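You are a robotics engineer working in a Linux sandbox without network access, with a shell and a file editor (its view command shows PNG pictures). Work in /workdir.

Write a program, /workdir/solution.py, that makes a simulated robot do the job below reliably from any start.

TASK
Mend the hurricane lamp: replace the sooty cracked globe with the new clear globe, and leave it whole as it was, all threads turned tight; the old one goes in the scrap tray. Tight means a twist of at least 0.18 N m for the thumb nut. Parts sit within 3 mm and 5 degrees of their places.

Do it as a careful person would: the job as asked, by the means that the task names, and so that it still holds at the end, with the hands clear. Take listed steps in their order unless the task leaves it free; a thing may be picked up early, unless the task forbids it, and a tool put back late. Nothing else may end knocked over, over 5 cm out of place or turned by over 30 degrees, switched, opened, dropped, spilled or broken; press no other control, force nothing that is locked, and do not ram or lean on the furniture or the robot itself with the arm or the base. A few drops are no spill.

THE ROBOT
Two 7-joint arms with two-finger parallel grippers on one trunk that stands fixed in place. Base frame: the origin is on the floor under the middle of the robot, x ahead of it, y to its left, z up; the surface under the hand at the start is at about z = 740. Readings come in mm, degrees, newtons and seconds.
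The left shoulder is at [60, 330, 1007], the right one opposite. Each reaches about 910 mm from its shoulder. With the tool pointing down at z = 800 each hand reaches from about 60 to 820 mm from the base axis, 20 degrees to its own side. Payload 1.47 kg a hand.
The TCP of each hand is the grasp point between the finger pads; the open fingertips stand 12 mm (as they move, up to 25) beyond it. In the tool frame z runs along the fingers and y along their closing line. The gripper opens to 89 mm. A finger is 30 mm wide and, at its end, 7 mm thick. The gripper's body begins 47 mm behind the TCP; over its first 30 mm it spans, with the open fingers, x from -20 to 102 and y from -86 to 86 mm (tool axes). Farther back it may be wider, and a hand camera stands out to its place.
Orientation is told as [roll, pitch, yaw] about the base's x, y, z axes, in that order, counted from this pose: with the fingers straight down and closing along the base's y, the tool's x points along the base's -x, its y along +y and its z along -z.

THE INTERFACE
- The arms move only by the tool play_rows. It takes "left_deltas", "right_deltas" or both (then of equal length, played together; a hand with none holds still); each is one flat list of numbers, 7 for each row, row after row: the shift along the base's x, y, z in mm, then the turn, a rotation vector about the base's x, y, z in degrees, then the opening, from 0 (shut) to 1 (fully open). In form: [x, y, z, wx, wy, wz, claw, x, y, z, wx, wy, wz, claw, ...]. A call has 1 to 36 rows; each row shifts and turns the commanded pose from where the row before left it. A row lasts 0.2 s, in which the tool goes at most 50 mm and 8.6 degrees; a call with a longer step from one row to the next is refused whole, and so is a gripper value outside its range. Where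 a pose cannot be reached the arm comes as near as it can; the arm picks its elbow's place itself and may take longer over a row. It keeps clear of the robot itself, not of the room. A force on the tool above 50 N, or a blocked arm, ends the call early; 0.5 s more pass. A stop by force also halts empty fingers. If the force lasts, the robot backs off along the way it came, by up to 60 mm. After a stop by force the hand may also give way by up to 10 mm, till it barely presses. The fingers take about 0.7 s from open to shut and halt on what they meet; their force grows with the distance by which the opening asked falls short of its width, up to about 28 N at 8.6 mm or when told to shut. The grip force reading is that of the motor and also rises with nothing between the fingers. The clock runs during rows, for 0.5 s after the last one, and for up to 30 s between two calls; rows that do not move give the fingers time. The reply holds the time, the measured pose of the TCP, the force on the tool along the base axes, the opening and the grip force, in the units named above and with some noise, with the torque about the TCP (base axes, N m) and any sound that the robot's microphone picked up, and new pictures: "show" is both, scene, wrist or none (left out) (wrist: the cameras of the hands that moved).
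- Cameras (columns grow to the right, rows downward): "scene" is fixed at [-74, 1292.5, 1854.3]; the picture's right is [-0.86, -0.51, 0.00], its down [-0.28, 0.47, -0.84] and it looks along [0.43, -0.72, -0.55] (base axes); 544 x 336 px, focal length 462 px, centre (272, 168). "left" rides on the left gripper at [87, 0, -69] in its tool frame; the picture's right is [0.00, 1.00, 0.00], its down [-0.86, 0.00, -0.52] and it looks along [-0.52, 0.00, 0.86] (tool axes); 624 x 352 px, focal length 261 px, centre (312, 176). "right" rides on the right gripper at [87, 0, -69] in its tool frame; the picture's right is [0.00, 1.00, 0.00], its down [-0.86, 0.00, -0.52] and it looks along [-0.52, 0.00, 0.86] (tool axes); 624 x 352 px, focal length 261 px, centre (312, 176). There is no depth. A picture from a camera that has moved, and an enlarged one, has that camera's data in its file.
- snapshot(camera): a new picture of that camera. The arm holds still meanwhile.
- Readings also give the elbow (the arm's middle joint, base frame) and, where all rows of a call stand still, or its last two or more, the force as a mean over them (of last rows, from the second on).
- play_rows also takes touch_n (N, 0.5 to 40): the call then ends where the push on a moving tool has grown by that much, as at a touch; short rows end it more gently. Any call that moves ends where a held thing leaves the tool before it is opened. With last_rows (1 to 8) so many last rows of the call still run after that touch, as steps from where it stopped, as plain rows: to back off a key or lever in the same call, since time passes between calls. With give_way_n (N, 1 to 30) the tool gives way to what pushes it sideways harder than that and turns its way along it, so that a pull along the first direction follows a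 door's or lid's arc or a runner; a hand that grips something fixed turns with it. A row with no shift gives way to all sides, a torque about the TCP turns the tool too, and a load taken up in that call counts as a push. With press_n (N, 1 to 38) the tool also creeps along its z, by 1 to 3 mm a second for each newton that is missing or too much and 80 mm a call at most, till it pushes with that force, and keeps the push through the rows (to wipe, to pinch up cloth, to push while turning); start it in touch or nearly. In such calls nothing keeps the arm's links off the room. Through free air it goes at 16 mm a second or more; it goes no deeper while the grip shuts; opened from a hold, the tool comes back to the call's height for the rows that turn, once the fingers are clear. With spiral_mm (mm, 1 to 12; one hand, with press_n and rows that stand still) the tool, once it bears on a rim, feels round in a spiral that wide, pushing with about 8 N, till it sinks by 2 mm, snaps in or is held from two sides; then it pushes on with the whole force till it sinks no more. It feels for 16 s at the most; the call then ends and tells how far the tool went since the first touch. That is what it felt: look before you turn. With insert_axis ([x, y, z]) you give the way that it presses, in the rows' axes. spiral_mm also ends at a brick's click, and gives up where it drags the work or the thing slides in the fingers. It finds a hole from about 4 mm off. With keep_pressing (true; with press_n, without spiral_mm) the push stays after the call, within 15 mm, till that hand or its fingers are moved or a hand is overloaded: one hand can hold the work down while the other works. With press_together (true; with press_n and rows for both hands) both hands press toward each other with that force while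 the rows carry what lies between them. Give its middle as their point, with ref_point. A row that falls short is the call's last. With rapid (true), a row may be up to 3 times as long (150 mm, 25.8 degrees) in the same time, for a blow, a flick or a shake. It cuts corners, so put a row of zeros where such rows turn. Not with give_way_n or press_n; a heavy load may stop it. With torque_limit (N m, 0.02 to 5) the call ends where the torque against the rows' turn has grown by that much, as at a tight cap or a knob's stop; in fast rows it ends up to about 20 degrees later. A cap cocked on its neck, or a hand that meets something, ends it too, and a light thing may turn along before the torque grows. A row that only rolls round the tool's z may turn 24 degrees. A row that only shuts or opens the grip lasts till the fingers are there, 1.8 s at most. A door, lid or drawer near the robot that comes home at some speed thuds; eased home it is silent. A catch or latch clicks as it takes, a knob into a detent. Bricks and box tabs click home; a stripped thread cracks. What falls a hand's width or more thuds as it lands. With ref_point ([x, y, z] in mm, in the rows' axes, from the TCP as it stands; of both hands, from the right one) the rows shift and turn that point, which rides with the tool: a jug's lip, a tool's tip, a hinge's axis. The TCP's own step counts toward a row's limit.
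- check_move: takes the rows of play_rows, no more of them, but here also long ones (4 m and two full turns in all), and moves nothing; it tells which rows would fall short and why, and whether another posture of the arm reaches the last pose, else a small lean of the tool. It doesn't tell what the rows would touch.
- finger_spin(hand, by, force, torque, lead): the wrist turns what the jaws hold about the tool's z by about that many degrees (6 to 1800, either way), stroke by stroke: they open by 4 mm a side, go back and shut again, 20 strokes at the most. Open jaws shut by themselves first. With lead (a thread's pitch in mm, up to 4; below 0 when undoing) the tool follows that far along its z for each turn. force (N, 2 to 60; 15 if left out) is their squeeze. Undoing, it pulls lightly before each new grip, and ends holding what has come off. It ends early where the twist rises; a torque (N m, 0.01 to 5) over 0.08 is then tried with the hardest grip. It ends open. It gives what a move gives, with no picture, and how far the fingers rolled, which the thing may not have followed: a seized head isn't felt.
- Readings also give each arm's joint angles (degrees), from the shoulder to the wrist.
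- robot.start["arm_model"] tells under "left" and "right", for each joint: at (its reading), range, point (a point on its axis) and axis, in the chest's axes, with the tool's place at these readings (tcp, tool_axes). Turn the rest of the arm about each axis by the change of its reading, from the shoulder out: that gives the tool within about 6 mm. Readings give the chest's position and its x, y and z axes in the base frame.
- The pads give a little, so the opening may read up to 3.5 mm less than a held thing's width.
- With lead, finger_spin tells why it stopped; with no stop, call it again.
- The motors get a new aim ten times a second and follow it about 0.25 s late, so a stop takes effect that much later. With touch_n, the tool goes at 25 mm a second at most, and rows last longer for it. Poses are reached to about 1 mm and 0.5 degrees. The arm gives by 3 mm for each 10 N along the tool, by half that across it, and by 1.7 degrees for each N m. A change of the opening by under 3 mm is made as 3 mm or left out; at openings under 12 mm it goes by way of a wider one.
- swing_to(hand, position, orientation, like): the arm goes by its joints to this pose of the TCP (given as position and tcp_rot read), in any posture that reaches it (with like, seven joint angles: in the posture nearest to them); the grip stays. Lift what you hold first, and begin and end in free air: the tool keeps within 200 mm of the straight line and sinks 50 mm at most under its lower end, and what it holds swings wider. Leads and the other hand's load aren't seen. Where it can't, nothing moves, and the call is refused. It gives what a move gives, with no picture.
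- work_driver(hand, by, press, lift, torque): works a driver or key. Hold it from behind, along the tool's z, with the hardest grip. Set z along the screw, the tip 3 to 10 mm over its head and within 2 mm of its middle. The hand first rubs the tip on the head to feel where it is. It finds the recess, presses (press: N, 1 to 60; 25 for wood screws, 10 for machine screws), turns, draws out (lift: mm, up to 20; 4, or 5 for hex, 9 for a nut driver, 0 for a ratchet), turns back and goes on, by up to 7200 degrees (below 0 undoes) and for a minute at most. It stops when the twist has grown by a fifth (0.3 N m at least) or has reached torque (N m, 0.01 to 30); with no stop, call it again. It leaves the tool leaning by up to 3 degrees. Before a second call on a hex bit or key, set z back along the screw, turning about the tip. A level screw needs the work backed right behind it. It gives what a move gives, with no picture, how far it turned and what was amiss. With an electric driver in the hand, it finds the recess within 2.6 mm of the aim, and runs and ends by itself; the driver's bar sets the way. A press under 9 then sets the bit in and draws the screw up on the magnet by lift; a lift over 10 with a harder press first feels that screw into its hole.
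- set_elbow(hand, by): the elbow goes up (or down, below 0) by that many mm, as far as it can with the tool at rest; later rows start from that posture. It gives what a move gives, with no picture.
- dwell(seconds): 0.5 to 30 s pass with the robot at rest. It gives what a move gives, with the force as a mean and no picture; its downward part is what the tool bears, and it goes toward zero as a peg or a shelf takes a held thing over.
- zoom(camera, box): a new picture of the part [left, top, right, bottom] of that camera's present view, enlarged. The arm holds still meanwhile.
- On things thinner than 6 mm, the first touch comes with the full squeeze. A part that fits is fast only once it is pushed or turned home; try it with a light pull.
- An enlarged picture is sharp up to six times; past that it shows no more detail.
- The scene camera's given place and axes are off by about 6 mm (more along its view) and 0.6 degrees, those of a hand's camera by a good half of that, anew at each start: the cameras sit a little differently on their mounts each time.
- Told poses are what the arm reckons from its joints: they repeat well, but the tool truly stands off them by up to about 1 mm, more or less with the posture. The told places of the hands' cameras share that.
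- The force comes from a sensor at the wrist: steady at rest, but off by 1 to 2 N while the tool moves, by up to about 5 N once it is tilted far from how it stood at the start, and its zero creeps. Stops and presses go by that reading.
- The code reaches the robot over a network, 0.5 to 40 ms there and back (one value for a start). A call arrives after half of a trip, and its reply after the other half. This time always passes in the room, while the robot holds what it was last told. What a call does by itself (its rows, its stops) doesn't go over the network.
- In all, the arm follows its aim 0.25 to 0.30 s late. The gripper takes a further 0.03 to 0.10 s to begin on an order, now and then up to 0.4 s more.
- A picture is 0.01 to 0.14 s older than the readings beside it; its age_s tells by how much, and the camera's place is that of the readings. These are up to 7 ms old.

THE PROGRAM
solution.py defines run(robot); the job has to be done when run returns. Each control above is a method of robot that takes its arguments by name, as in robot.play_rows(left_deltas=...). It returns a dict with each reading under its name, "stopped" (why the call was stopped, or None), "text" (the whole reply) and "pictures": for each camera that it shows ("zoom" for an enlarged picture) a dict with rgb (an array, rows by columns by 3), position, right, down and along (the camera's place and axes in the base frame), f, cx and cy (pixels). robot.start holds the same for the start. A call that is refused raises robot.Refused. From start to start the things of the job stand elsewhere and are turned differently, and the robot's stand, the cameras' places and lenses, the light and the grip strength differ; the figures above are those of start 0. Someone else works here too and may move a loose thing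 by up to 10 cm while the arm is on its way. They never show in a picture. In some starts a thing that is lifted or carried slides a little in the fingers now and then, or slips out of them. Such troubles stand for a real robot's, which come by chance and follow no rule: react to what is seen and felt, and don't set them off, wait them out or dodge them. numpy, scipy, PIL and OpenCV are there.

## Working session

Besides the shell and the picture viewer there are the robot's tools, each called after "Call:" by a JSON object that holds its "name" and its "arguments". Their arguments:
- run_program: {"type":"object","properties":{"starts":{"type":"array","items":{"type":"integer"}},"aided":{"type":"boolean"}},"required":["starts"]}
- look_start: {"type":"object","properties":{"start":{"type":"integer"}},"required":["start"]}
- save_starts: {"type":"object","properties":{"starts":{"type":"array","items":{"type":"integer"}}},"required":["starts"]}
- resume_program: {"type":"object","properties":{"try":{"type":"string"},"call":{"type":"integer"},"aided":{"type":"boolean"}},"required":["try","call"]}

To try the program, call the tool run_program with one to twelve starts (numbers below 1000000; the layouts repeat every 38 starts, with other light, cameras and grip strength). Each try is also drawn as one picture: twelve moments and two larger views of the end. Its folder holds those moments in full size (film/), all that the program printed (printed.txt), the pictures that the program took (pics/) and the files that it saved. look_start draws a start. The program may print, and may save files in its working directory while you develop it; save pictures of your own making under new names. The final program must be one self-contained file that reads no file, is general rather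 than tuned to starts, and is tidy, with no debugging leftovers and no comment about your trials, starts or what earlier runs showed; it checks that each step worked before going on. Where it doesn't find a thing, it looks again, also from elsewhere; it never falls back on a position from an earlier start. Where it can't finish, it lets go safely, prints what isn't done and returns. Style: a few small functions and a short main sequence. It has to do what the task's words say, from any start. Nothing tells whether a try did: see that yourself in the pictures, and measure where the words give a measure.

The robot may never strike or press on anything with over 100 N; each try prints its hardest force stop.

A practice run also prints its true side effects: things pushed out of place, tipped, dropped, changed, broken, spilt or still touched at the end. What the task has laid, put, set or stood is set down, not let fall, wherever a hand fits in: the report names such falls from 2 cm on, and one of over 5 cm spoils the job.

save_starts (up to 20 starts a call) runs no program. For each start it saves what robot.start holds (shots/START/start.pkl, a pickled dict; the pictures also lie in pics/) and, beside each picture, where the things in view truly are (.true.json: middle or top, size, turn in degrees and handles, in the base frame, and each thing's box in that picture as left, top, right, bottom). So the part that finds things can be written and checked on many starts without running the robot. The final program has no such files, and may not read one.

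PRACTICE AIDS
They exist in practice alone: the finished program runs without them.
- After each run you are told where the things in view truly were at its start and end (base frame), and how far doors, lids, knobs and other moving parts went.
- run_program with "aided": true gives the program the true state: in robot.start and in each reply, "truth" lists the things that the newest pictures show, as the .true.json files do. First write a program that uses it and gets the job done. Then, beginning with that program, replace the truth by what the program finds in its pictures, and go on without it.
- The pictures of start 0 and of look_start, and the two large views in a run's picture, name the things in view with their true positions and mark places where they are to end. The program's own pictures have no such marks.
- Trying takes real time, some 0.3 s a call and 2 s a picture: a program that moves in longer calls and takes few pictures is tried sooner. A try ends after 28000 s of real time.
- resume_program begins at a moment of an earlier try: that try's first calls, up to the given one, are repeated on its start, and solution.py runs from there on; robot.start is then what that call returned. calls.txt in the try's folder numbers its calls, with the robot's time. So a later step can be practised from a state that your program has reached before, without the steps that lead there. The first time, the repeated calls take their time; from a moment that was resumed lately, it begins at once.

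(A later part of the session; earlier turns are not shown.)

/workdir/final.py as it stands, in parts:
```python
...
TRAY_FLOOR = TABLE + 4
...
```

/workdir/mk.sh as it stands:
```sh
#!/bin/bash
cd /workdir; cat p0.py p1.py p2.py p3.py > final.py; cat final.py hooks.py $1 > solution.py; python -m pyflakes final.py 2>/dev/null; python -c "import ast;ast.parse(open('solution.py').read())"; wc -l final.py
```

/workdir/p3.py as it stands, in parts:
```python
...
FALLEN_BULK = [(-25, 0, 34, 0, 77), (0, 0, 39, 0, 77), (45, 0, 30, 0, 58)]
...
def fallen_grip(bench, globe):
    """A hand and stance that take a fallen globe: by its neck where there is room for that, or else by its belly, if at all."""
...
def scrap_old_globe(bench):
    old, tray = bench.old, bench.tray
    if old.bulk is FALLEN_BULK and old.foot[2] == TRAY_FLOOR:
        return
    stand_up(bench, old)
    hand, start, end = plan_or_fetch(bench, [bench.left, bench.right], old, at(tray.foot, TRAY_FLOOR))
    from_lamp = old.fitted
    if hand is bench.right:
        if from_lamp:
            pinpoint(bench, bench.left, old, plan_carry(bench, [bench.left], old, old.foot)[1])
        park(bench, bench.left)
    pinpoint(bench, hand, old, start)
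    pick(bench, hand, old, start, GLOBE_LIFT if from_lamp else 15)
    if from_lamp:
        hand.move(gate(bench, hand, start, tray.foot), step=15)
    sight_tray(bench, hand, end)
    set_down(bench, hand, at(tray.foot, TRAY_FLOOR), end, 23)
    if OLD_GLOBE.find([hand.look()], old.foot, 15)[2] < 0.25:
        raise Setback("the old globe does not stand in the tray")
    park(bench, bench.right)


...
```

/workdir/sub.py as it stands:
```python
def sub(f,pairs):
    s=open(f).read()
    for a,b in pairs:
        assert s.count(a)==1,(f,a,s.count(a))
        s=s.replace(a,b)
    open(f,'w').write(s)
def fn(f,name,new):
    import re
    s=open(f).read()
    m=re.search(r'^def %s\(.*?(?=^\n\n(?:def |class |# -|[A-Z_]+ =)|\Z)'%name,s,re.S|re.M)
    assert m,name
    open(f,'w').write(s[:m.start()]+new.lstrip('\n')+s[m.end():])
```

```bash
cd /workdir && cp final.py solution.py && sed -n 225,470p p3.py
```

```text
    swivel = wrap(lamp.yaw - hand.outward(lamp.foot) - (hand.load_yaw if hand.load is bench.crown else 90))
    return swivel if hand.load is bench.crown and abs(swivel) < 150 else wrap(swivel, 180)


def calibrate(bench):
    """Work out how the left camera really sits on its mount, from the two nuts seen from several sides."""
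    hand, centre, sightings = bench.left, bench.lamp.foot, []
    near = min((bench.post(nut) for nut in bench.nuts), key=lambda post: apart(post, SHOULDER["left"]))
    hand.open(40)
    for point, height, swivel in [(centre, 330, side_on(bench)), (centre, 275, side_on(bench)), (near, 275, 125),
                                  (near, 240, 125), (near, 240, 0), (near, 240, -125), (near, 275, -125)]:
        travel(bench, hand, at(point, TABLE + height), hand.facing(point, swivel))
        view = hand.look()
        for side, nut in zip((1, -1), bench.nuts):
            foot, _, score = NUT.find([view], bench.seat(nut), 20)
            if score > 0.8:
                with suppress(Setback):
                    top, _ = fit_circle(view, "gold", foot + NUT_HEIGHT * UP, 12.6)
                    sightings.append((view, side, view.pixel(top), 0.0015 * np.linalg.norm(top - view.origin)))
        if not sightings:
            raise Setback("the lamp is not where it was")

    def misfit(guess):
        errors = [guess[:3] / 4, guess[3:6] / 0.35]
        for view, side, pixel, spread in sightings:
            view.remount(guess[:6])
            seen = view.on_level(pixel, NUT_SEAT + NUT_HEIGHT) - side * POST_RADIUS * unit(guess[8])
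            errors.append((seen[:2] - guess[6:8]) / spread)
        return np.concatenate(errors)

    fit = least_squares(misfit, [*hand.mount, *centre[:2], bench.lamp.yaw], loss="soft_l1")
    if len(sightings) < 8 or np.sqrt(np.mean(fit.fun ** 2)) > 3:
        raise Setback("the nuts do not stand where the lamp was seen")
    hand.mount = fit.x[:6]
    for view in bench.views:
        view.remount(hand.mount)
    bench.place_lamp(fit.x[6:8], fit.x[8])


def past_lamp(bench, *also):
    """The survey without what the lamp and these things cover, as they would be taken for others on the table behind them."""
    views, circle = [copy(view) for view in bench.views], [unit(angle) for angle in range(0, 360, 30)]
    things = [bench.lamp, *(part for part in bench.parts if part.fitted), *also]
    for view, (x, y, radius, *levels) in product(views, [column for thing in things for column in thing.columns()]):
        view.hide(np.array([(x, y, z) + (radius + 5) * way for way in circle for z in levels]))
    return views


def search(bench, thing, views):
    """Find a loose thing anywhere within reach in these views, most readily near where it was.

    What looked like a loose nut or a fallen globe in the first survey is something else.
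    """
    places, free = bare_table(bench.first_views)
    found, low, high = [], places[free > 20].min(0) - 35, places[free > 20].max(0) + 35
    for form, z in product(thing.forms, (TABLE, TRAY_FLOOR) if thing in bench.parts else (TABLE,)):
        points, score, yaw = form.shape.scores(views, at(WORKTOP, z), WORKTOP_SIZE)
        score *= np.all((low < points) & (points < high), -1) & (np.minimum(*(apart(points, s) for s in SHOULDER.values())) < REACH)
        if form.bulk in (NUT_BULK, FALLEN_BULK):
            score -= ndimage.maximum_filter(form.shape.scores(bench.first_views, at(WORKTOP, z), WORKTOP_SIZE)[1], 9)
        if thing in bench.nuts:
            other = next(nut for nut in bench.nuts if nut is not thing)
            score *= (apart(points, bench.lamp.foot) > 70) & (other.lost | (apart(points, other.foot) > 20))
        if thing.foot is not None and not thing.lost:
            score *= 1 - 0.5 * ramp(apart(points, thing.foot), 120, 200)
        for place in thing.misses:
            score *= 1 - 0.4 * (apart(points, place) < 20)
        best = np.unravel_index(score.argmax(), score.shape)
        found.append((score[best], points[best].copy(), float(yaw[best]), form))
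    score, foot, yaw, form = max(found, key=lambda entry: entry[0])
    if score < 0.25:
        raise Setback(f"the {thing.name} is not in sight")
    in_tray = thing is not bench.tray and apart(foot, bench.tray.foot) < 65
    thing.foot = at(foot, TRAY_FLOOR if in_tray else TABLE)
    thing.yaw += wrap(yaw - thing.yaw, 180 if thing is bench.crown else 360)
    thing.take_form(form)
    thing.fitted = thing.lost = False


def still_on_lamp(bench, part):
    seat = bench.seat(part)
    if part in bench.nuts:
        return NUT.find(bench.views, seat, 6)[2] > 0.5
    if part is bench.crown:
        return plan(bench.views, "blue", grid(seat + 47 * UP, 12, 3)).mean() > 0.75
    return RIM.find(bench.views, seat, 8)[2] > 0.45


def take_stock(bench):
    """Find everything that is not on the lamp."""
    table_views = past_lamp(bench)
    bench.first_views = bench.first_views or table_views
    search(bench, bench.tray, bench.views)
    for part in sorted(bench.parts, key=lambda p: p.lost):
        if part.lost and still_on_lamp(bench, part):
            part.foot, part.fitted, part.lost = bench.seat(part), True, False
        elif not part.fitted:
            search(bench, part, table_views if part in bench.nuts else bench.views)


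def look_down(bench, point, height):
    """Look with the left camera from straight above the point, or as nearly so as the arm reaches."""
    hand = bench.left
    stances = [hand.facing(point, swivel, 16) for swivel in (0, 50, 100, 150)]
    poses = [(point + height * UP - axes_of(stance) @ CAMERA, stance) for stance in stances]
    travel(bench, hand, *max(poses, key=lambda pose: hand.reaches(*pose)))
    return hand.look()


def measure_lamp(bench):
    """Look at both post tops from close by, and from other places if a loose nut lies behind one of them."""
    hand = bench.left
    for back in (0, 35, 70):
        centre = bench.lamp.foot
        stance = hand.facing(centre, side_on(bench))
        travel(bench, hand, at(centre - back * unit(stance[0]), HIGH), stance)
        view = hand.zoom(hand.look(), [at(bench.post(nut), STUD_TIP) for nut in bench.nuts], 35)
        for nut in bench.nuts:
            if not nut.fitted:
                view.hide(np.array([nut.foot + 19 * unit(angle) + z * UP for angle in range(0, 360, 45) for z in (0, 20)]))
        centre, yaw, score = bench.post_shape().find([view], centre, 12)
        if score > 0.7:
            bench.place_lamp(centre, yaw)
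            with suppress(Setback):
                tops = [nut_top(view, nut.foot) if nut.fitted else stud_tip(view, bench.post(nut)) for nut in bench.nuts]
                if abs(apart(*tops) - 2 * POST_RADIUS) < 2:
                    bench.place_lamp(np.mean(tops, 0), bearing(tops[0] - tops[1]))
                    return view
    raise Setback("the lamp is not where it was")


def nut_top(view, guess):
    foot, _, score = NUT.find([view], guess, 18)
    if score < 0.5:
        raise Setback("a thumb nut is not where it was")
    return fit_circle(view, "gold", foot + NUT_HEIGHT * UP, 12.6)[0]


def sight_nut(hand, view, nut, foot):
    """The true foot of a nut seen near `foot`. Its top face tells which way up it lies: the collar casts a shadow."""
    nut.tilt = 90
    if nut.fitted or NUT.find([view], foot, 8)[2] > 0.8:
        view = hand.zoom(view, foot + NUT_HEIGHT * UP, 30)
        foot = nut_top(view, foot)
        face = view.sample("light", foot + np.array([[r * unit(a) for a in range(0, 360, 4)] for r in (5, 6, 7)]))
        nut.tilt = 0 if nut.fitted or np.percentile(face, 5) > 0.5 * np.median(face) else 180
    return foot


def pinpoint(bench, hand, part, stance):
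    """Bring the open hand close over a part and measure where and how it stands; look again if it is not where it was."""
    hand.open(part.width + 18)
    rise = 35 if part in bench.nuts else 70 if part is bench.crown else 50
    for tolerance in (6, 2.5, 2.5, 2.5, 2.5, 2.5):
        travel(bench, hand, grip_point(part, part.foot, stance) - rise * axes_of(stance)[:, 2], stance)
        view = hand.look()
        foot, yaw, score = part.shape.find([view], part.foot, 12 if part.fitted else 30)
        if score < 0.3:
            break
        if part in bench.nuts:
            foot = sight_nut(hand, view, part, foot)
        elif part is bench.crown:
            part.yaw += wrap(yaw - part.yaw, 180)
        elif part is bench.new and hand is bench.left:
            rim = foot + GLOBE_HEIGHT * UP
            foot = fit_circle(hand.zoom(view, rim, 35), "light", rim, 25.7, edge=0)[0]
        elif hand is bench.right and apart(foot, part.foot) < 12:
            return
        shift, part.foot = apart(foot, part.foot), at(foot, part.foot[2])
        if shift < tolerance:
            return
    part.misses.append(part.foot)
    raise Setback(f"the {part.name} is not where it was")


# ---------------------------------------------------------------- handling

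def pick(bench, hand, part, stance, lift):
    hand.open(part.width + 18)
    point = grip_point(part, part.foot, stance)
    hand.move(hand.within_reach(point - 32 * axes_of(stance)[:, 2], stance), stance, step=15)
    hand.creep(point)
    hand.grasp(part)
    hand.take(part)
    part.fitted = False
    hand.move(hand.aim + lift * UP, step=8)


def set_down(bench, hand, foot, stance, rim=0):
    """Stand the load at `foot`, inside a rim of that height, let go and draw back."""
    part, point = hand.load, hand.carrying_to(foot, stance)
    travel(bench, hand, point + (rim + hand.sag + 8) * UP, stance)
    if hand.lower(point, beyond=60) > hand.sag + 5:
        raise Setback(f"the {part.name} does not come to rest where it should")
    let_go(hand, foot[2])


def let_go(hand, level):
    part = hand.load
    hand.release()
    part.foot[2] = level
    hand.move(hand.within_reach(hand.aim - 55 * hand.axes[:, 2], hand.stance), step=15)


def put_aside(bench, hand):
    spot, stance = free_spot(bench, hand, hand.load, hand.stance[1])
    bench.bad_spots.append((*spot[:2], 0))
    set_down(bench, hand, spot, stance)
    bench.bad_spots.pop()


def fetch(bench, part):
    """Bring a loose part to a place with room all round."""
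    try:
        hand, stance, _ = plan_carry(bench, [bench.left, bench.right], part, part.foot)
    except Setback:
        part.misses.append(part.foot)
        raise
    if hand is bench.right:
        park(bench, bench.left)
    pinpoint(bench, hand, part, stance)
    pick(bench, hand, part, stance, 15)
    put_aside(bench, hand)
    park(bench, bench.right)


def plan_or_fetch(bench, hands, part, target):
    with suppress(Setback):
        return plan_carry(bench, hands, part, target)
    if not part.fitted:
        fetch(bench, part)
    return plan_carry(bench, hands, part, target)


def tap_home(hand, point, snag):
    """Lower the load over a stud, whose tip is `snag` above the point; where it lands on the tip, try a little aside."""
    for offset, angle in TAPS:
        aim = point + offset * unit(hand.stance[0] + angle)
        hand.move(at(hand.aim, point[2] + snag + 4), step=5)
        hand.settle(aim + (snag + 4) * UP)
        if hand.lower(at(hand.aim, point[2]), tries=2) < 3:
            return
    raise Setback(f"the {hand.load.name} does not go down over the stud")


def gate(bench, hand, stance, toward):
```

```bash
cd /workdir && sed -n 470,645p p3.py; cat exp.py e1.py
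```

```text
def gate(bench, hand, stance, toward):
    """The point beside the lamp, between its posts, through which a globe goes in or out."""
    columns = bench.columns()
    points = [hand.carrying_to(at(bench.lamp.foot + span * unit(bench.lamp.yaw + turn), GLOBE_SEAT + GLOBE_LIFT), stance)
              for span, turn in product((118, 95, 70), (90, -90))]
    points = [point for point in points if hand.reaches(point, stance)] or points
    best = min(points, key=lambda p: apart(p, toward) - 30 * min(hand.clearance(p, stance, columns), 12))
    return hand.within_reach(best, stance)


def post_grips(bench, nuts):
    """Ways (firmness, point, stance) for the right hand to hold a post while these nuts are turned.

    Another post than theirs holds the lamp best; their own holds it better at its bend than higher up, where it is round.
    """
    hand = bench.right
    for owner in bench.nuts:
        post = bench.post(owner)
        for height, swivel, lean in product((85, 110, 135), (-60, -50, -40, -30, -20, 20, 30, 40, 50, 60), range(45, 86, 10)):
            stance = np.array([hand.outward(post) + swivel, lean, 180])
            yield 0 if owner in nuts else 2, at(post, TABLE + height) - 10 * axes_of(stance)[:, 2], stance
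        swivel = wrap(bearing(bench.lamp.foot - post) - hand.outward(post))
        if len(nuts) == 1 and abs(swivel) < 70:
            stance = np.array([hand.outward(post) + swivel, 48, 180])
            yield 1, at(post + 16 * unit(stance[0]), TABLE + 42.5) - tip_length(14) * axes_of(stance)[:, 2], stance


@contextmanager
def lamp_held(bench, nuts):
    """Hold a post in the right hand, so that the lamp stands still while these nuts are turned."""
    hand, columns, rated = bench.right, bench.columns(), []
    left_hand = [(*bench.post(nut)[:2], radius, NUT_SEAT + bottom, 1500)
                 for nut in nuts for radius, bottom in ((42, 0), (110, 70))]
    crowd = np.vstack([columns, left_hand, (0, 0, 2000, 0, TABLE - 5)])
    for firmness, point, stance in post_grips(bench, nuts):
        back = point - 70 * axes_of(stance)[:, 2]
        way = [at(back, HIGH + 35), back, point]
        if all(hand.reaches(p, stance) for p in way) and hand.clearance(point, stance, crowd, 32) > 2:
            room = min(hand.way_clearance((way[0], stance), (back, stance), columns, 32),
                       hand.way_clearance((back, stance), (point, stance), crowd, 32))
            ease = min(STRETCHED - hand.stretch(point, stance), 30) / 15 - abs(stance[0] - hand.outward(point)) / 40
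            failures = sum(np.linalg.norm(way[0] - start) < 30 for start in bench.failed_holds)
            if room > 2.5:
                rated.append((10 * firmness + min(room, 7) + ease - 6 * failures, way, stance))
    park(bench, bench.left)
    hand.open(32)
    for _, way, stance in sorted(rated, key=lambda entry: -entry[0]):
        side = 1 if stance[0] > hand.outward(way[2]) else -1
        with suppress(Setback):
            hand.swing(way[0], stance, wrist=(110 * side, 30, 60 * side))
            break
    else:
        raise Setback("the right hand cannot get at the lamp")
    bench.failed_holds.append(way[0])
    bench.way_back = way[:1]
    hand.move(way[1], step=20)
    bench.way_back = way[:2]
    hand.creep(way[2])
    hand.grasp(bench.lamp)
    yield
    bench.failed_holds.pop()
    free_lamp(bench)


def free_lamp(bench):
    hand = bench.right
    if bench.way_back:
        park(bench, bench.left)
        hand.open(32)
    while bench.way_back:
        hand.move(bench.way_back.pop(), step=15)
    park(bench, hand)


# ---------------------------------------------------------------- the nuts

def close_on_nut(bench, nut, swivel):
    """Put the open left fingers round a nut on the lamp."""
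    hand = bench.left
    pinpoint(bench, hand, nut, hand.facing(nut.foot))
    hand.swivel_to(swivel)
    hand.settle(nut.foot + (nut.hold + 16) * UP)
    hand.creep(at(hand.aim, nut.foot[2] + nut.hold))
    hand.grasp(nut)


def regrip(bench, nut, swivel):
    hand = bench.left
    nut.foot[2] = bench.seat(nut)[2]
    hand.open(36)
    hand.swivel_to(swivel)
    hand.settle(nut.foot + nut.hold * UP)
    hand.grasp(nut)


def turn_nut(hand, nut, angle, **options):
    """One stroke that follows the thread; False if the twist ended it."""
    before = hand.stance[0]
    free = hand.roll(angle, PITCH * angle / 360 - 0.3 * (abs(angle) > 90), **options)
    nut.undone += (hand.stance[0] - before) / 360
    return free


def leave_nut(hand):
    hand.open(40)
    hand.move(hand.within_reach(hand.aim + 45 * UP, hand.stance), step=15)


def holds_fast(hand):
    """Pull lightly at what is in the fingers; go back if it does not give."""
    start = hand.aim
    hand.move(at(start, hand.pos[2] + 3), step=1.5, rest=3)
    fast = hand.force[2] - hand.idle_force[2] < -1.5
    if fast:
        hand.move(start, step=1.5)
    return fast


def loosen_nuts(bench):
    """Break the nuts that are stiff loose, while the right hand holds the lamp."""
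    hand, nuts = bench.left, [nut for nut in bench.nuts if nut.stiff]
    if nuts:
        measure_lamp(bench)
        with lamp_held(bench, nuts):
            for nut in nuts:
                close_on_nut(bench, nut, -60)
                turn_nut(hand, nut, 120, turn=10)
                nut.stiff = False
                leave_nut(hand)


def remove_nut(bench, nut):
    hand = bench.left
    if not nut.fitted:
        return
    loosen_nuts(bench)
    close_on_nut(bench, nut, -160)
    strokes = 0
    while nut.undone < THREAD_TURNS or holds_fast(hand):
        if strokes:
            regrip(bench, nut, -160)
        if strokes == 14 or not turn_nut(hand, nut, 320, torque_limit=0.13):
            nut.stiff = True
            raise Setback("a thumb nut binds")
        strokes += 1
    nut.foot, nut.fitted, nut.undone = hand.pos - (nut.hold + 0.5) * UP, False, THREAD_TURNS
    hand.take(nut)
    hand.move(hand.within_reach(hand.aim + 14 * UP, hand.stance), step=4)
    put_aside(bench, hand)


def tip_nut(bench, nut, stance, lean):
    """Take a loose nut in this stance and set it down with another lean, so that it comes to lie a quarter turn on."""
    hand = bench.left
    travel(bench, hand, grip_point(nut, nut.foot, stance) + 40 * UP, stance)
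    pick(bench, hand, nut, stance, 30)
    spot, swivel = nut.foot, stance[0] - hand.outward(nut.foot)
    stance = best_stance(bench, hand, nut, spot, lean, [swivel]) if stance[1] else None
    if stance is None:
        spot, stance = free_spot(bench, hand, nut, lean)
    hand.load_foot = (spot - grip_point(nut, spot, stance)) @ axes_of(stance)
    travel(bench, hand, hand.carrying_to(spot, stance) + 35 * UP, stance)
    set_down(bench, hand, spot, stance)
    park(bench, hand)


def edge_stance(bench, nut):
    """The stance that takes a nut that is on edge with its collar away from the camera, if any."""
    hand, view = bench.left, look_down(bench, nut.foot, 220)
    foot, nut.yaw, score = NUT_ON_EDGE.find([hand.zoom(view, nut.foot + 12 * UP, 40)], nut.foot, 12)
    if score > 0.4:
        nut.foot = foot
        return best_stance(bench, hand, nut, foot, 0, [np.clip(wrap(nut.yaw - hand.outward(foot)), -160, 160)])


def lay_nut_flat(bench, nut):

# ---- experiment harness
def revive(robot):
    r=robot.snapshot(camera='scene')
    pics={s:robot.snapshot(camera=s)['pictures'][s] for s in('left','right')}
    st=dict(robot.start);st.update(robot.dwell(seconds=0.5));st['pictures']=pics
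    class P:
        start=st
        def __getattr__(s,n): return getattr(robot,n)
    b=Bench(P())
    for h in(b.left,b.right):
        z=h.axes[:,2];x=h.axes[:,0]
        if z[2]<-0.999:
            hd=bearing(x);J=st[h.side+'_joint angles'];o=h.outward(h.pos)
            h.stance=np.array([o+wrap(hd-o),0,0.])
        else:
            e=Rotation.from_matrix(h.axes@np.diag([1.,-1,-1])).as_euler('ZYZ',degrees=True)
            h.stance=np.array([wrap(e[0]+180),e[1],wrap(e[2]+180)])
        h.claw=min(1,float(h.gap)/FULL_GAP)
    return b,r
def T(robot,cam='scene'):
    o={}
    for t in robot.snapshot(camera=cam)['truth']: o.setdefault(t['name'],[]).append((np.array(t.get('centre',t.get('top')),float),t['yaw']))
    return o
def know(b,robot):
    t=T(robot);c,y=t['lamp tank'][0]
    for p in b.parts: p.fitted=p is not b.old
    b.place_lamp(c,y);
    if 'sooty cracked globe' in t: b.old.foot=at(t['sooty cracked globe'][0][0],TRAY_FLOOR);b.tray.foot=at(b.old.foot,TABLE)
    return t
def experiment(f):
    def run(robot):
        try: f(robot)
        except Exception: _log(traceback.format_exc());raise
        finally: pickle.dump(_SH,open('shots.pkl','wb'))
    return run
def setup(robot,mount,lamp,fitted,places):
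    b,_=revive(robot);b.left.mount=np.array(mount)
    P=dict(crown=b.crown,old=b.old,new=b.new,n0=b.nuts[0],n1=b.nuts[1],tray=b.tray)
    for k,p in P.items(): p.fitted=k in fitted
    b.place_lamp(lamp[:2],lamp[2]);b.lamp.yaw=lamp[2];b.place_lamp(lamp[:2],lamp[2])
    for k,v in places.items():
        P[k].foot=at(v,TRAY_FLOOR if k=='old' else TABLE);P[k].yaw=v[2] if len(v)>2 else 0
        if k[0]=='n' and k!='new': P[k].undone=6
    return b
def from_run(robot,name,k,fitted):
    """bench as it was at picture k of an earlier run"""
    S=pickle.load(open('/workdir/runs/%s/shots.pkl'%name,'rb'));Tr={}
    for s in S[:k+1]:
        if s['truth'] and not s['zoom']:
            n={}
            for t in s['truth']: n.setdefault(t['name'],[]).append([*t.get('centre',t.get('top'))[:2],t['yaw']])
            if len(n.get('thumb nut',[]))<2: n.pop('thumb nut',0)
            Tr.update(n)
    pl=dict(crown=Tr['lamp crown'][0],old=Tr['sooty cracked globe'][0],new=Tr['clear globe'][0],n0=Tr['thumb nut'][0],n1=Tr['thumb nut'][1],tray=Tr['scrap tray'][0])
    b=setup(robot,S[-1]['mount'],Tr['lamp tank'][0],fitted,{k:v for k,v in pl.items() if k not in fitted})
    for s in S[:4]:
        s['pic']['rgb']=cv2.imdecode(s['pic']['rgb'],1);h=Hand.__new__(Hand);h.gap,h.pos,h.axes,h.gain,h.mount=s['gap'],s['pos'],s['axes'],s['gain'],S[-1]['mount'];b.first_views.append(h.view(s['pic']))
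    b.views=b.first_views;b.left.gain=S[k]['gain']
    return b

@experiment
def run(robot):
    key=round(robot.start['time_s'],1);name,k=min(RUNS.items(),key=lambda e:abs(e[0]-key))[1]
    b=from_run(robot,name,k,['old']);h=b.left;h.open(60)
    def drop(g):
        h.load=None;h.claw=1;robot.play_rows(left_deltas=[0,0,0,0,0,0,1.0]);h.read(robot.dwell(seconds=3));g.lost=True
    _,st,en=plan_carry(b,[h],b.old,b.old.foot)
    pinpoint(b,h,b.old,st);pick(b,h,b.old,st,70)
    g=gate(b,h,st,b.tray.foot);h.move(h.aim+0.62*(g-h.aim),step=15);drop(b.old)
    survey(b);take_stock(b)
    if not persist(b,scrap_old_globe): return
    _,st,en=plan_carry(b,[h],b.new,b.seat(b.new))
    pinpoint(b,h,b.new,st);pick(b,h,b.new,st,12)
    g=gate(b,h,en,b.new.foot);travel(b,h,g,en);h.move(g+0.35*(h.carrying_to(b.seat(b.new)+70*UP,en)-g));drop(b.new)
    survey(b);take_stock(b)
    print(persist(b,fit_new_globe))
RUNS={364.4: ('040_start114', 23), 370.2: ('040_start118', 23), 379.0: ('040_start123', 23), 375.1: ('038_start99', 25), 362.9: ('038_start100', 23), 376.6: ('040_start124', 25)}
```

```bash
cd /workdir && python - <<'E'
from sub import sub
sub('p3.py',[("    if old.bulk is FALLEN_BULK and old.foot[2] == TRAY_FLOOR:\n        return\n","    if old.bulk is FALLEN_BULK and old.foot[2] == TRAY_FLOOR and fallen_grip(bench, old)[0] is None:\n        return\n")])
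E
cat exp.py e1.py > x.py; ./mk.sh x.py; grep -n "^2[23][0-9]" runs/040_start123/calls.txt | head -20; head -30 runs/082*/printed.txt
```

```text
1481 final.py
220:220 351.0 s play_rows
221:221 351.8 s play_rows
222:222 352.5 s play_rows
223:223 353.6 s play_rows
224:224 355.6 s play_rows
225:225 357.3 s play_rows
226:226 358.8 s play_rows
227:227 360.4 s play_rows
228:228 363.2 s play_rows
229:229 370.9 s play_rows
230:230 372.1 s play_rows
231:231 376.5 s play_rows
232:232 377.6 s play_rows
233:233 379.0 s play_rows
234:234 380.1 s play_rows
235:235 381.7 s play_rows
236:236 383.4 s play_rows
237:237 386.2 s play_rows
238:238 386.2 s snapshot
239:239 387.0 s play_rows
fit new globe: the new globe lies where no hand can get at it
fit new globe: the old globe is not in sight
fit new globe: the new globe lies where no hand can get at it
fit new globe: something is in the way of the left hand
fit new globe: the old globe is not in sight
fit new globe: the new globe lies where no hand can get at it
fit new globe: something is in the way of the left hand
fit new globe: the old globe is not in sight
fit new globe: there is no free way
True
```

Call:
{"name": "resume_program", "arguments": {"try": "040_start123", "call": 233, "aided": true}}

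```text
start 123: the program ran to its end; ended at 1485 s after 381 calls; force stops 0; side effects: none; picture: runs/083_start123/film.png
truly, at the start (base frame, mm): lamp tank middle [670.0, 351.0, 831.0], turned -178.0 degrees; clear globe middle [465.0, 152.0, 795.0], turned 36.0 degrees; lamp crown middle [670.0, 351.0, 934.0], turned -178.0 degrees; thumb nut middle [738.0, 353.0, 918.0], turned -178.0 degrees; thumb nut middle [602.0, 348.0, 918.0], turned -178.0 degrees; sooty cracked globe middle [670.0, 351.0, 851.0], turned -178.0 degrees; scrap tray top [726.0, 186.0, 744.0], turned 88.0 degrees; perch ring middle [615.0, 620.0, 746.0], turned -90.0 degrees
truly, at the end (base frame, mm): lamp tank middle [671.0, 348.0, 831.0], turned -174.0 degrees; clear globe middle [724.0, 218.0, 781.0], turned 103.0 degrees; lamp crown middle [561.0, 230.0, 776.0], turned -98.0 degrees; thumb nut middle [540.0, 449.0, 747.0], turned -142.0 degrees; thumb nut middle [500.0, 310.0, 747.0], turned 169.0 degrees; sooty cracked globe middle [761.0, 153.0, 799.0], turned 68.0 degrees; scrap tray top [727.0, 185.0, 744.0], turned 88.0 degrees; scrap tray middle [727.0, 185.0, 752.0], turned 88.0 degrees; leaflet middle [941.0, 229.0, 873.0], turned -87.0 degrees; hanging eye middle [770.0, 590.0, 764.0], turned -90.0 degrees
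scrap old globe: there is no free way
fit new globe: the new globe lies where no hand can get at it
fit new globe: the new globe lies where no hand can get at it
fit new globe: the new globe lies where no hand can get at it
fit new globe: the new globe lies where no hand can get at it
fit new globe: the new globe lies where no hand can get at it
fit new globe: the new globe lies where no hand can get at it
fit new globe: the new globe lies where no hand can get at it
fit new globe: the new globe lies where no hand can get at it
fit new globe: the new globe lies where no hand can get at it
fit new globe: the new globe lies where no hand can get at it
fit new globe: the new globe lies where no hand can get at it
fit new globe: the new globe lies where no hand can get at it
False
```

View /workdir/runs/083_start123/film.png

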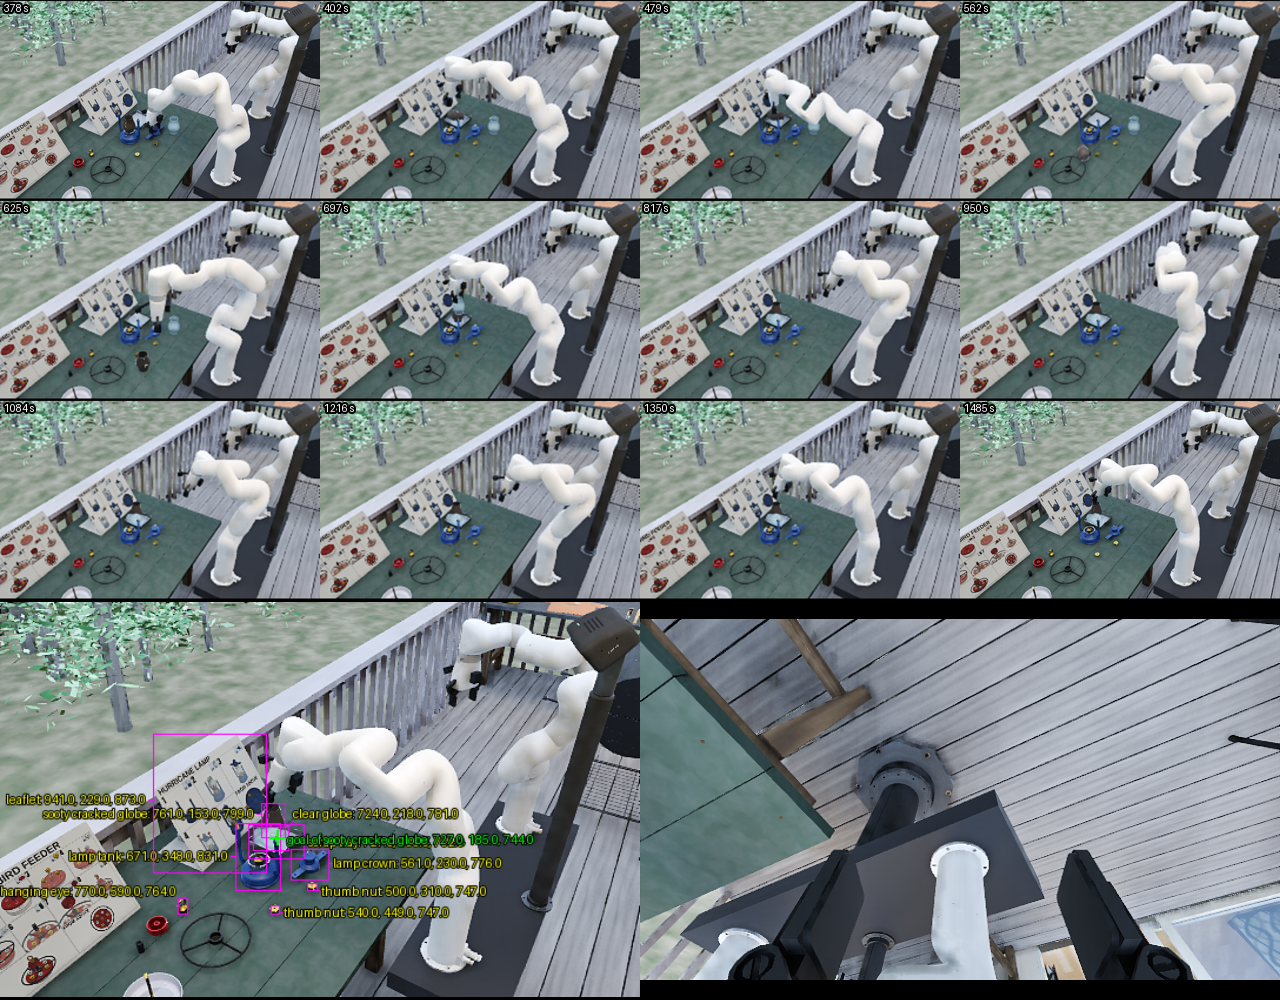

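```bash
cd /workdir && cat p2.py; ls runs/083_start123 runs/083_start123/pics | head -80
```

```text
# ---------------------------------------------------------------- moving

def axes_of(stance):
    """Tool axes for (heading, lean, spin): the fingers lean out along the heading, the side that the camera is on unless spun."""
    heading, lean, spin = stance
    return Rotation.from_euler("ZYZ", [heading, -lean, spin], degrees=True).as_matrix() @ np.diag([1.0, -1.0, -1.0])


def tip_length(gap):
    """How far the fingertips stand beyond the TCP."""
    return np.interp(gap, [0, 27, 53, 70, 89], [24.4, 25.1, 22.6, 19.0, 12.2])


def hand_balls(gap):
    """Balls (x, y, z, radius), in the tool frame, that stand for the fingers, knuckles, camera and wrist."""
    side = gap / 2
    half = [(x, side + 3.5, z, 4) for x in (-11, 0, 11) for z in (tip_length(gap) - 4, 6)]
    half += [(-6, side + 9, -16, 10), (6, side + 9, -16, 10), (0, side + 22, -55, 20), (84, 28, -69, 19)]
    middle = [(84, 0, -69, 19), (48, 0, -75, 28)] + [(0, 0, z, 46) for z in (-95, -145, -195, -247)]
    return np.array(half + [(x, -y, z, r) for x, y, z, r in half] + middle)


class Hand:
    """One arm. `aim` and `stance` are the pose that it is told to hold; `load` is the part that it carries.

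    `balks` are the poses that it has fallen short of.
    """

    def __init__(self, robot, side):
        self.robot, self.side, self.sign = robot, side, 1 if side == "left" else -1
        self.claw, self.stance, self.balks = 1.0, None, []
        self.load = self.load_foot = self.load_yaw = self.load_balls = self.sag = None
        self.gain, self.mount = white_balance(robot.start["pictures"][side], np.ones(3)), np.zeros(6)
        self.read(robot.start)
        self.aim, self.aim_axes = self.pos, self.axes
        self.idle_force, self.idle_twist = self.force, self.twist

    def read(self, reply):
        self.pos, self.force, torque, turn, self.gap, self.elbow = (
            np.array(reply[f"{self.side}_{name}"], float)
            for name in ("position", "contact_force", "wrist_torque", "tcp_rot", "finger_gap", "elbow"))
        self.axes = Rotation.from_euler("xyz", turn, degrees=True).as_matrix() @ np.diag([-1.0, 1.0, -1.0])
        self.twist = torque[2]

    def call(self, control, **arguments):
        try:
            return getattr(self.robot, control)(**arguments)
        except self.robot.Refused as refusal:
            raise Setback(f"the robot refused: {refusal}")

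    def view(self, picture):
        side, tip = self.gap / 2, tip_length(self.gap) + 1
        finger = np.array([(x, side + y, z) for x in (-15, 15) for y, z in ((0, tip), (8, tip), (0, -45), (40, -45))])
        view = View(picture, self.gain, self.mount)
        for y in (-1, 1):
            view.hide(self.pos + finger * [1, y, 1] @ self.axes.T)
        return view

    def look(self):
        picture = self.call("snapshot", camera=self.side)["pictures"][self.side]
        self.gain = white_balance(picture, self.gain)
        return self.view(picture)

    def zoom(self, view, points, margin):
        """An enlarged picture of these points; `view` is a look from where the hand is now."""
        corners = np.array([(x, y, 0) for x in (-margin, margin) for y in (-margin, margin)])
        pixels = view.pixel(np.reshape(points, (-1, 1, 3)) + corners).reshape(-1, 2)
        box = np.clip([pixels.min(0), pixels.max(0)], 0, 2 * view.middle + 1)
        return self.view(self.call("zoom", camera=self.side, box=box.ravel().tolist())["pictures"]["zoom"])

    def outward(self, point):
        return bearing(point - SHOULDER[self.side])

    def facing(self, point, swivel=0.0, lean=0.0):
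        """The stance at this point with the wrist turned by `swivel` from the middle of its range."""
        return np.array([self.outward(point) + swivel, lean, 0.0])

    def stretch(self, point, stance):
        """How far the wrist joint is from the shoulder in this pose."""
        along = axes_of(stance)[:, 2]
        wrist = point - 247 * along - SHOULDER[self.side]
        across = wrist - (wrist @ along) * along
        return np.linalg.norm(wrist - 76 * across / np.linalg.norm(across))

    def reaches(self, point, stance):
        """Whether the arm is neither folded nor stretched too far, with its wrist clear of the other shoulder."""
        wrist = point - 247 * axes_of(stance)[:, 2]
        return apart(wrist, SHOULDER[self.side] * [1, -1, 1]) > 200 and FOLDED < self.stretch(point, stance) < STRETCHED

    def at_ease(self, point, stance):
        """False near a balk or the trunk, and where the tool points backward or so nearly along the forearm that it may spin."""
        wrist = point - 247 * axes_of(stance)[:, 2]
        if wrist[0] < 180 or any(apart(point, p) < 200 and abs(stance - s).sum() < 40 for p, s in self.balks):
            return False
        swivel, lean = abs(wrap(stance[0] + 180 * (stance[1] < 0) - self.outward(point))), abs(stance[1])
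        straight = np.interp(self.stretch(point, stance), [300, 480, 600, 640], [8, 24, 40, 55]) + (point[2] - TABLE) / 10
        return lean <= straight if swivel < 75 else swivel <= 110 or lean < 20

    def within_reach(self, point, stance):
        """The point, shifted from or toward the shoulder as far as the arm needs."""
        while self.stretch(point, stance) < FOLDED:
            point = point + 2 * unit(self.outward(point))
        while self.stretch(point, stance) > STRETCHED and apart(point, SHOULDER[self.side]) > 200:
            point = point - 2 * unit(self.outward(point))
        return point

    def swing(self, point, stance, wrist=(0, 70, 0)):
        """Go by the joints, elbow up, with the wrist's joints near the given angles."""
        point, axes = np.array(point, float), axes_of(stance)
        angles = Rotation.from_matrix(axes @ np.diag([-1.0, 1.0, -1.0])).as_euler("xyz", degrees=True)
        posture = [-self.sign * float(self.outward(point)), 10, 0, 100, *wrist]
        self.read(self.call("swing_to", hand=self.side, position=point.tolist(), orientation=angles.tolist(), like=posture))
        self.aim, self.aim_axes, self.stance = point, axes, np.array(stance, float)

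    def play(self, rows, point, stance, **options):
        """Play the rows that lead to this pose; False if a touch or a torque that was asked for ended them."""
        for first in range(0, len(rows), 36):
            flat = [float(value) for row in rows[first:first + 36] for value in row]
            reply = self.call("play_rows", **{self.side + "_deltas": flat}, **options)
            self.read(reply)
            if reply["stopped"]:
                break
        stop = reply["stopped"] or ""
        self.aim, self.aim_axes = point, axes_of(stance)
        if stop:
            passed = np.linspace(self.stance, stance, 200)
            stance = max(passed, key=lambda s: np.sum(axes_of(s) * self.axes))
            self.aim_axes = axes_of(stance) if "row's line" in stop else self.axes
        self.stance = stance
        if stop or "press_n" in options or np.linalg.norm(self.force) < 3:
            self.aim = np.clip(point, self.pos - 0.5, self.pos + 0.5)
        if self.load and (self.gap < self.load.width / 3 or "left the tool" in stop):
            name, self.load.lost, self.load = self.load.name, True, None
            raise Setback(f"the {name} slipped out of the fingers")
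        if stop and "asked" not in stop:
            raise Setback(stop)
        if not stop and "press_n" not in options and np.linalg.norm(self.pos - point) > 8:
            self.balks.append((point, stance))
            raise FellShort(f"the {self.side} hand fell short")
        return not stop

    def move(self, point, stance=None, step=30.0, turn=7.0, rest=0, **options):
        stance = self.stance if stance is None else np.array(stance, float)
        askew = Rotation.from_matrix(self.aim_axes @ axes_of(self.stance).T).as_rotvec(degrees=True)
        angle = abs(stance - self.stance).sum() + np.linalg.norm(askew)
        count = int(np.ceil(max(1, np.linalg.norm(point - self.aim) / step, angle / turn)))
        axes = [Rotation.from_rotvec(rest_of, degrees=True).as_matrix() @ axes_of(passed)
                for rest_of, passed in zip(np.linspace(askew, 0, count + 1), np.linspace(self.stance, stance, count + 1))]
        turns = [Rotation.from_matrix(new @ old.T).as_rotvec(degrees=True) for old, new in zip(axes, axes[1:])]
        rows = [[*(point - self.aim) / count, *turn, self.claw] for turn in turns]
        return self.play(rows + [[0] * 6 + [self.claw]] * rest, point, stance, **options)

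    def roll(self, angle, rise=0.0, turn=24.0, rest=0, **options):
        """Turn the upright tool about its own axis, counterclockwise as seen from above."""
        if not np.allclose(self.aim_axes, axes_of(self.stance)):
            self.move(self.aim)
        count = int(np.ceil(max(1, abs(angle) / turn)))
        rows = [[0, 0, rise / count, 0, 0, angle / count, self.claw]] * count + [[0] * 6 + [self.claw]] * rest
        return self.play(rows, self.aim + rise * UP, self.stance + [angle, 0, 0], **options)

    def swivel_to(self, swivel):
        self.roll(self.outward(self.aim) + swivel - self.stance[0])

    def settle(self, point):
        """Go to the point, and make good what the arm is then seen to miss it by."""
        self.move(point, step=10)
        for _ in range(3):
            if apart(self.pos, point) > 0.25:
                self.move(self.aim + at(point - self.pos, 0))

    def creep(self, point, touch=6):
        """Approach gently; nothing should be in the way."""
        if not self.move(point, step=5, touch_n=touch):
            raise Setback(f"something is in the way of the {self.side} hand")

    def lower(self, point, tries=3, beyond=7):
        """Go down until something bears the hand, at most so far beyond the point, and tell how far above the point that is."""
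        for _ in range(tries):
            if self.move(point - beyond * UP, step=1.2, touch_n=3):
                raise Setback(f"nothing bears the {self.load.name}")
            if self.pos[2] - point[2] < 3:
                break
        return self.pos[2] - point[2]

    def open(self, gap):
        self.claw = min(1.0, gap / FULL_GAP)
        self.play([[0] * 6 + [self.claw]], self.aim, self.stance)

    def grasp(self, part):
        self.idle_force, self.idle_twist = self.force, self.twist
        self.open(0)
        if not (9 if part.tilt == 90 else part.width - 5) < self.gap < part.width + 3:
            raise Setback(f"the fingers missed the {part.name}")

    def take(self, part):
        """Note how the part sits in the fingers; `sag` is how much lower it may have come to hang since."""
        self.load, self.load_yaw = part, part.yaw - self.stance[0]
        self.load_foot = (part.foot - self.pos) @ self.axes
        self.load_balls, self.sag = np.pad((part.underside() - self.pos) @ self.axes, ((0, 0), (0, 1))), SLIDE

    def release(self):
        part, self.load = self.load, None
        part.foot, part.yaw = self.pos + self.axes @ self.load_foot, self.stance[0] + self.load_yaw
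        self.open(part.width + 15)

    def carrying_to(self, foot, stance):
        """Where the TCP is when the load stands at `foot`."""
        return foot - axes_of(stance) @ self.load_foot

    def columns(self):
        """The room that the wrist and forearm take up, for the other arm to keep out of."""
        wrist = self.pos - 247 * self.axes[:, 2]
        links = [(self.pos - 150 * self.axes[:, 2], 55), *((p, 95) for p in np.linspace(wrist, self.elbow, 4))]
        return [(x, y, radius, TABLE, z + 1.3 * radius) for (x, y, z), radius in links]

    def clearance(self, point, stance, columns, gap=None):
        """The least distance of the hand, its load and its forearm from upright columns (x, y, radius, bottom, top).

        The elbow is up with an upright tool; with a leaning one it may swing out to either side.
        """
        balls, axes = hand_balls(self.gap if gap is None else gap), axes_of(stance)
        if self.load:
            balls = np.vstack([balls, self.load_balls, self.load_balls - [*self.sag * axes[2], 0]])
        wrist = point - 247 * axes[:, 2]
        sway = 120 * unit(self.outward(wrist) + 90) * (stance[2] == 0)
        bends = (-sway, 0, sway) if abs(stance[1]) > 20 else (110 * UP,)
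        forearm = np.vstack([np.linspace(wrist, (wrist + SHOULDER[self.side]) / 2 + bend, 5) for bend in bends])
        centres, radii = np.vstack([point + balls[:, :3] @ axes.T, forearm]), np.append(balls[:, 3], [60] * len(forearm))
        beside = apart(centres[:, None], columns) - columns[:, 2]
        beyond = np.maximum(columns[:, 3] - centres[:, 2:], centres[:, 2:] - columns[:, 4])
        outside = np.hypot(beside.clip(0), beyond.clip(0)) + np.maximum(beside, beyond).clip(None, 0)
        return (outside - radii[:, None]).min(initial=STRETCHED)

    def way_clearance(self, start, end, columns, gap=None):
        """The least clearance on the straight way between two poses (point, stance)."""
        count = int(np.linalg.norm(end[0] - start[0]) / 10 + abs(end[1] - start[1]).sum() / 6) + 2
        way = zip(np.linspace(start[0], end[0], count), np.linspace(start[1], end[1], count))
        return min(self.clearance(point, stance, columns, gap) for point, stance in way)
runs/083_start123:
calls.txt
film
film.png
log.txt
pics
printed.txt
shots.pkl
solution.py

runs/083_start123/pics:
274_scene.json
274_scene.png
275_left.json
275_left.png
276_right.json
276_right.png
283_left.json
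283_left.png
299_left.json
299_left.png
301_left.json
301_left.png
303_left.json
303_left.png
305_left.json
305_left.png
310_left.json
310_left.png
339_left.json
339_left.png
341_left.json
341_left.png
343_left.json
343_left.png
345_left.json
345_left.png
350_left.json
350_left.png
376_left.json
376_left.png
380_left.json
380_left.png
390_left.json
390_left.png
397_left.json
397_left.png
402_left.json
402_left.png
403_zoom.json
403_zoom.png
422_left.json
422_left.png
424_left.json
424_left.png
426_left.json
426_left.png
428_left.json
428_left.png
433_left.json
433_left.png
444_left.json
444_left.png
446_left.json
446_left.png
448_left.json
448_left.png
450_left.json
450_left.png
455_left.json
455_left.png
466_left.json
466_left.png
468_left.json
468_left.png
470_left.json
470_left.png
472_left.json
472_left.png
477_left.json
```

```bash
cd /workdir && tail -40 runs/083_start123/log.txt | cut -c1-220; ls runs/083_start123/pics | tail -8; cat hooks.py | head -80
```

```text
1382.9   > search old globe (_,_,_,_)
1382.9   > search new globe (_,_,_,_)
1382.9   > search thumb nut (_,_,_,_)
1382.9   > search thumb nut (_,_,_,_)
1382.9  > fit_new_globe 
1382.9   > stand_up new globe
1419.5    creep L [678.18, 232.11, 983.69] -> None pos [678.4, 231.4, 983.9] F [1.3, 0.6, 0.2] tw -0.02 gap 88.7 J [-6, 19, 17, 96, -7, 50, 5]
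1419.5    PIC 71 call 352 snapshot tank[671,348,831,-174] clear[724,218,781,103]T101 crown[561,230,776,-98] nut[540,449,747,-142] nut[500,310,747,169] sooty[761,153,799,68] tray[727,185,752,88]
1419.5    > search new globe
1419.5    fallen_grip new globe -> (None,None)
1419.5    > push_clear new globe
1419.5     ! plan_push new globe the new globe lies where no hand can get at it
1419.5  PRINT fit new globe: the new globe lies where no hand can get at it
1419.5  > stand_clear 
1434.9   > free_lamp 
1434.9  > survey 
1443.2   PIC 72 call 363 snapshot tank[671,348,831,-174] clear[724,218,781,103]T101 crown[561,230,776,-98] nut[540,449,747,-142] nut[500,310,747,169] sooty[761,153,799,68]
1444.5   PIC 73 call 365 snapshot tank[671,348,831,-174] clear[724,218,781,103]T101 crown[561,230,776,-98] nut[540,449,747,-142] nut[500,310,747,169] sooty[761,153,799,68]
1447.3   PIC 74 call 367 snapshot tank[671,348,831,-174] clear[724,218,781,103]T101 crown[561,230,776,-98] nut[540,449,747,-142] nut[500,310,747,169] sooty[761,153,799,68]
1448.7   PIC 75 call 369 snapshot tank[671,348,831,-174] clear[724,218,781,103]T101 crown[561,230,776,-98] nut[540,449,747,-142] nut[500,310,747,169] sooty[761,153,799,68]
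1448.7   find TANK (_,_,_,_) [560.0, 170.0, 740.0] 520 -> ([668.0, 341.0, 740.0],0,0.563)
1448.7   find POSTS (_,_,_,_) [668.0, 341.0, 740.0] 15 -> ([668.0, 345.5, 740.0],4.5,0.7)
1448.7   place_lamp [668.0, 345.5, 740.0] 4.5 -> None
1448.7  > take_stock 
1448.7   > search scrap tray (_,_,_,_)
1448.7   > search crown (_,_,_,_)
1448.7   > search old globe (_,_,_,_)
1448.7   > search new globe (_,_,_,_)
1448.7   > search thumb nut (_,_,_,_)
1448.7   > search thumb nut (_,_,_,_)
1448.7  > fit_new_globe 
1448.7   > stand_up new globe
1485.0    creep L [662.25, 230.53, 983.69] -> None pos [662.7, 230.6, 983.7] F [1.3, 0.8, -0.1] tw -0.04 gap 88.7 J [-18, 17, 31, 100, -12, 50, 8]
1485.0    PIC 76 call 373 snapshot tank[671,348,831,-174] clear[724,218,781,103]T101 crown[561,230,776,-98] nut[540,449,747,-142] nut[500,310,747,169] sooty[761,153,799,68] tray[727,185,752,88]
1485.0    > search new globe
1485.0    fallen_grip new globe -> (None,None)
1485.0    > push_clear new globe
1485.0     ! plan_push new globe the new globe lies where no hand can get at it
1485.0  PRINT fit new globe: the new globe lies where no hand can get at it
1485.0  PRINT False
666_left.json
666_left.png
668_left.json
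668_left.png
670_left.json
670_left.png
674_left.json
674_left.png

# ---- dev hooks
import pickle, traceback, builtins, functools
_LOG=open('log.txt','w');_SH=[];_ST={'t':0,'depth':0,'truth':None,'where':[]}
def _f(x):
    if isinstance(x,np.ndarray): return str(np.round(x,2).tolist()) if x.size<=9 else 'arr'
    if isinstance(x,(float,np.floating)): return '%.3g'%x if abs(x)<10 else '%.1f'%x
    if isinstance(x,(tuple,list)): return '('+','.join(_f(y) for y in x)+')' if len(x)<=30 else '..'
    if isinstance(x,Thing): return x.name
    if isinstance(x,Hand): return x.side[0].upper()
    if isinstance(x,Shape): return next(k for k,v in globals().items() if v is x)
    if isinstance(x,(View,Bench)): return '_'
    return getattr(x,'__name__',str(x))
def _log(*a): builtins.print('%6.1f'%_ST['t'],' '*_ST['depth'],*a,file=_LOG,flush=True)
def print(*a): builtins.print(*a);_log('PRINT',*a)
def _wrap(f,enter=False,state=False):
    @functools.wraps(f)
    def g(*a,**k):
        nm=f.__name__;ar=' '.join(s for s in map(_f,a) if s not in('_','(_)'))
        if enter: _log('>',nm,ar);_ST['depth']+=1;_ST['where'].append(nm)
        try: r=f(*a,**k)
        except Setback as e:
            if not enter: _log('!',nm,ar,e)
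            raise
        finally:
            if enter: _ST['depth']-=1;_ST['where'].pop()
        if not enter:
            h=a[0]
            _log(nm,ar,'->',_f(r),*(['pos',_f(h.pos),'F',_f(h.force),'tw',_f(h.twist),'gap',h.gap,'J',_ST.get(h.side)] if state else []))
        return r
    return g
for _n in 'survey calibrate take_stock search measure_lamp pinpoint pick set_down put_aside remove_nut remove_crown scrap_old_globe fit_new_globe seat_globe fit_crown start_nut loosen_nuts run_down free_lamp tighten_nut finish stand_clear sight_tray fetch tip_nut lay_nut_flat edge_stance tap_home stand_up push_clear'.split():
    if _n in globals(): globals()[_n]=_wrap(globals()[_n],True)
for _n in 'fit_circle stud_tip free_spot plan_carry still_on_lamp holds_fast plan_push fallen_grip'.split():
    if _n in globals(): globals()[_n]=_wrap(globals()[_n])
Shape.find=_wrap(Shape.find);Bench.place_lamp=_wrap(Bench.place_lamp)
for _n in 'lower grasp settle roll creep'.split(): setattr(Hand,_n,_wrap(getattr(Hand,_n),state=True))
_play=Hand.play
def _p(self,rows,point,stance,**k):
    try: return _play(self,rows,point,stance,**k)
    except Setback as e: _log('! play call',_ST.get('n'),self.side,e,'to',_f(point),_f(stance),'pos',_f(self.pos),'F',_f(self.force),'gap',self.gap,'J',_ST.get(self.side));raise
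Hand.play=_p
_call=Hand.call
def _c(self,control,**k):
    r=_call(self,control,**k)
    _ST['n']=_ST.get('n',0)+1
    if 'time_s' in r: _ST['t']=r['time_s']
    if self.side+'_joint angles' in r: _ST[self.side]=[round(x) for x in r[self.side+'_joint angles']]
    if r.get('stopped') and 'asked' not in r['stopped'] or 'heard' in r['text']: _log('STOP call',_ST['n'],r.get('stopped'),[l for l in r['text'].split('\n') if 'heard' in l],_f(np.array(r[self.side+'_position'])))
    if control in('snapshot','zoom'):
        p=dict(list(r['pictures'].values())[0]);p['rgb']=cv2.imencode('.png',p['rgb'])[1]
        _SH.append(dict(tag='/'.join(_ST['where']),pic=p,truth=r.get('truth'),pos=self.pos,axes=self.axes,gap=float(self.gap),gain=self.gain,mount=self.mount,side=self.side,zoom=control=='zoom',call=_ST['n']))
        tr=' '.join('%s%s%s'%(t['name'].split()[-1 if 'globe' not in t['name'] else 0][:5],[round(x) for x in t.get('centre')]+[round(t['yaw'])],'T%d'%t['tilt'] if t.get('tilt') else '') for t in r.get('truth') or [] if 'centre' in t and any(w in t['name'] for w in('lamp','globe','nut','scrap'))) if control=='snapshot' else ''
        _log('PIC',len(_SH)-1,'call',_ST['n'],control,tr.replace(', ',','))
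    return r
Hand.call=_c
_run=run
def run(robot):
    try: _run(robot)
    except Exception: _log(traceback.format_exc());raise
    finally: pickle.dump(_SH,open('shots.pkl','wb'))
```

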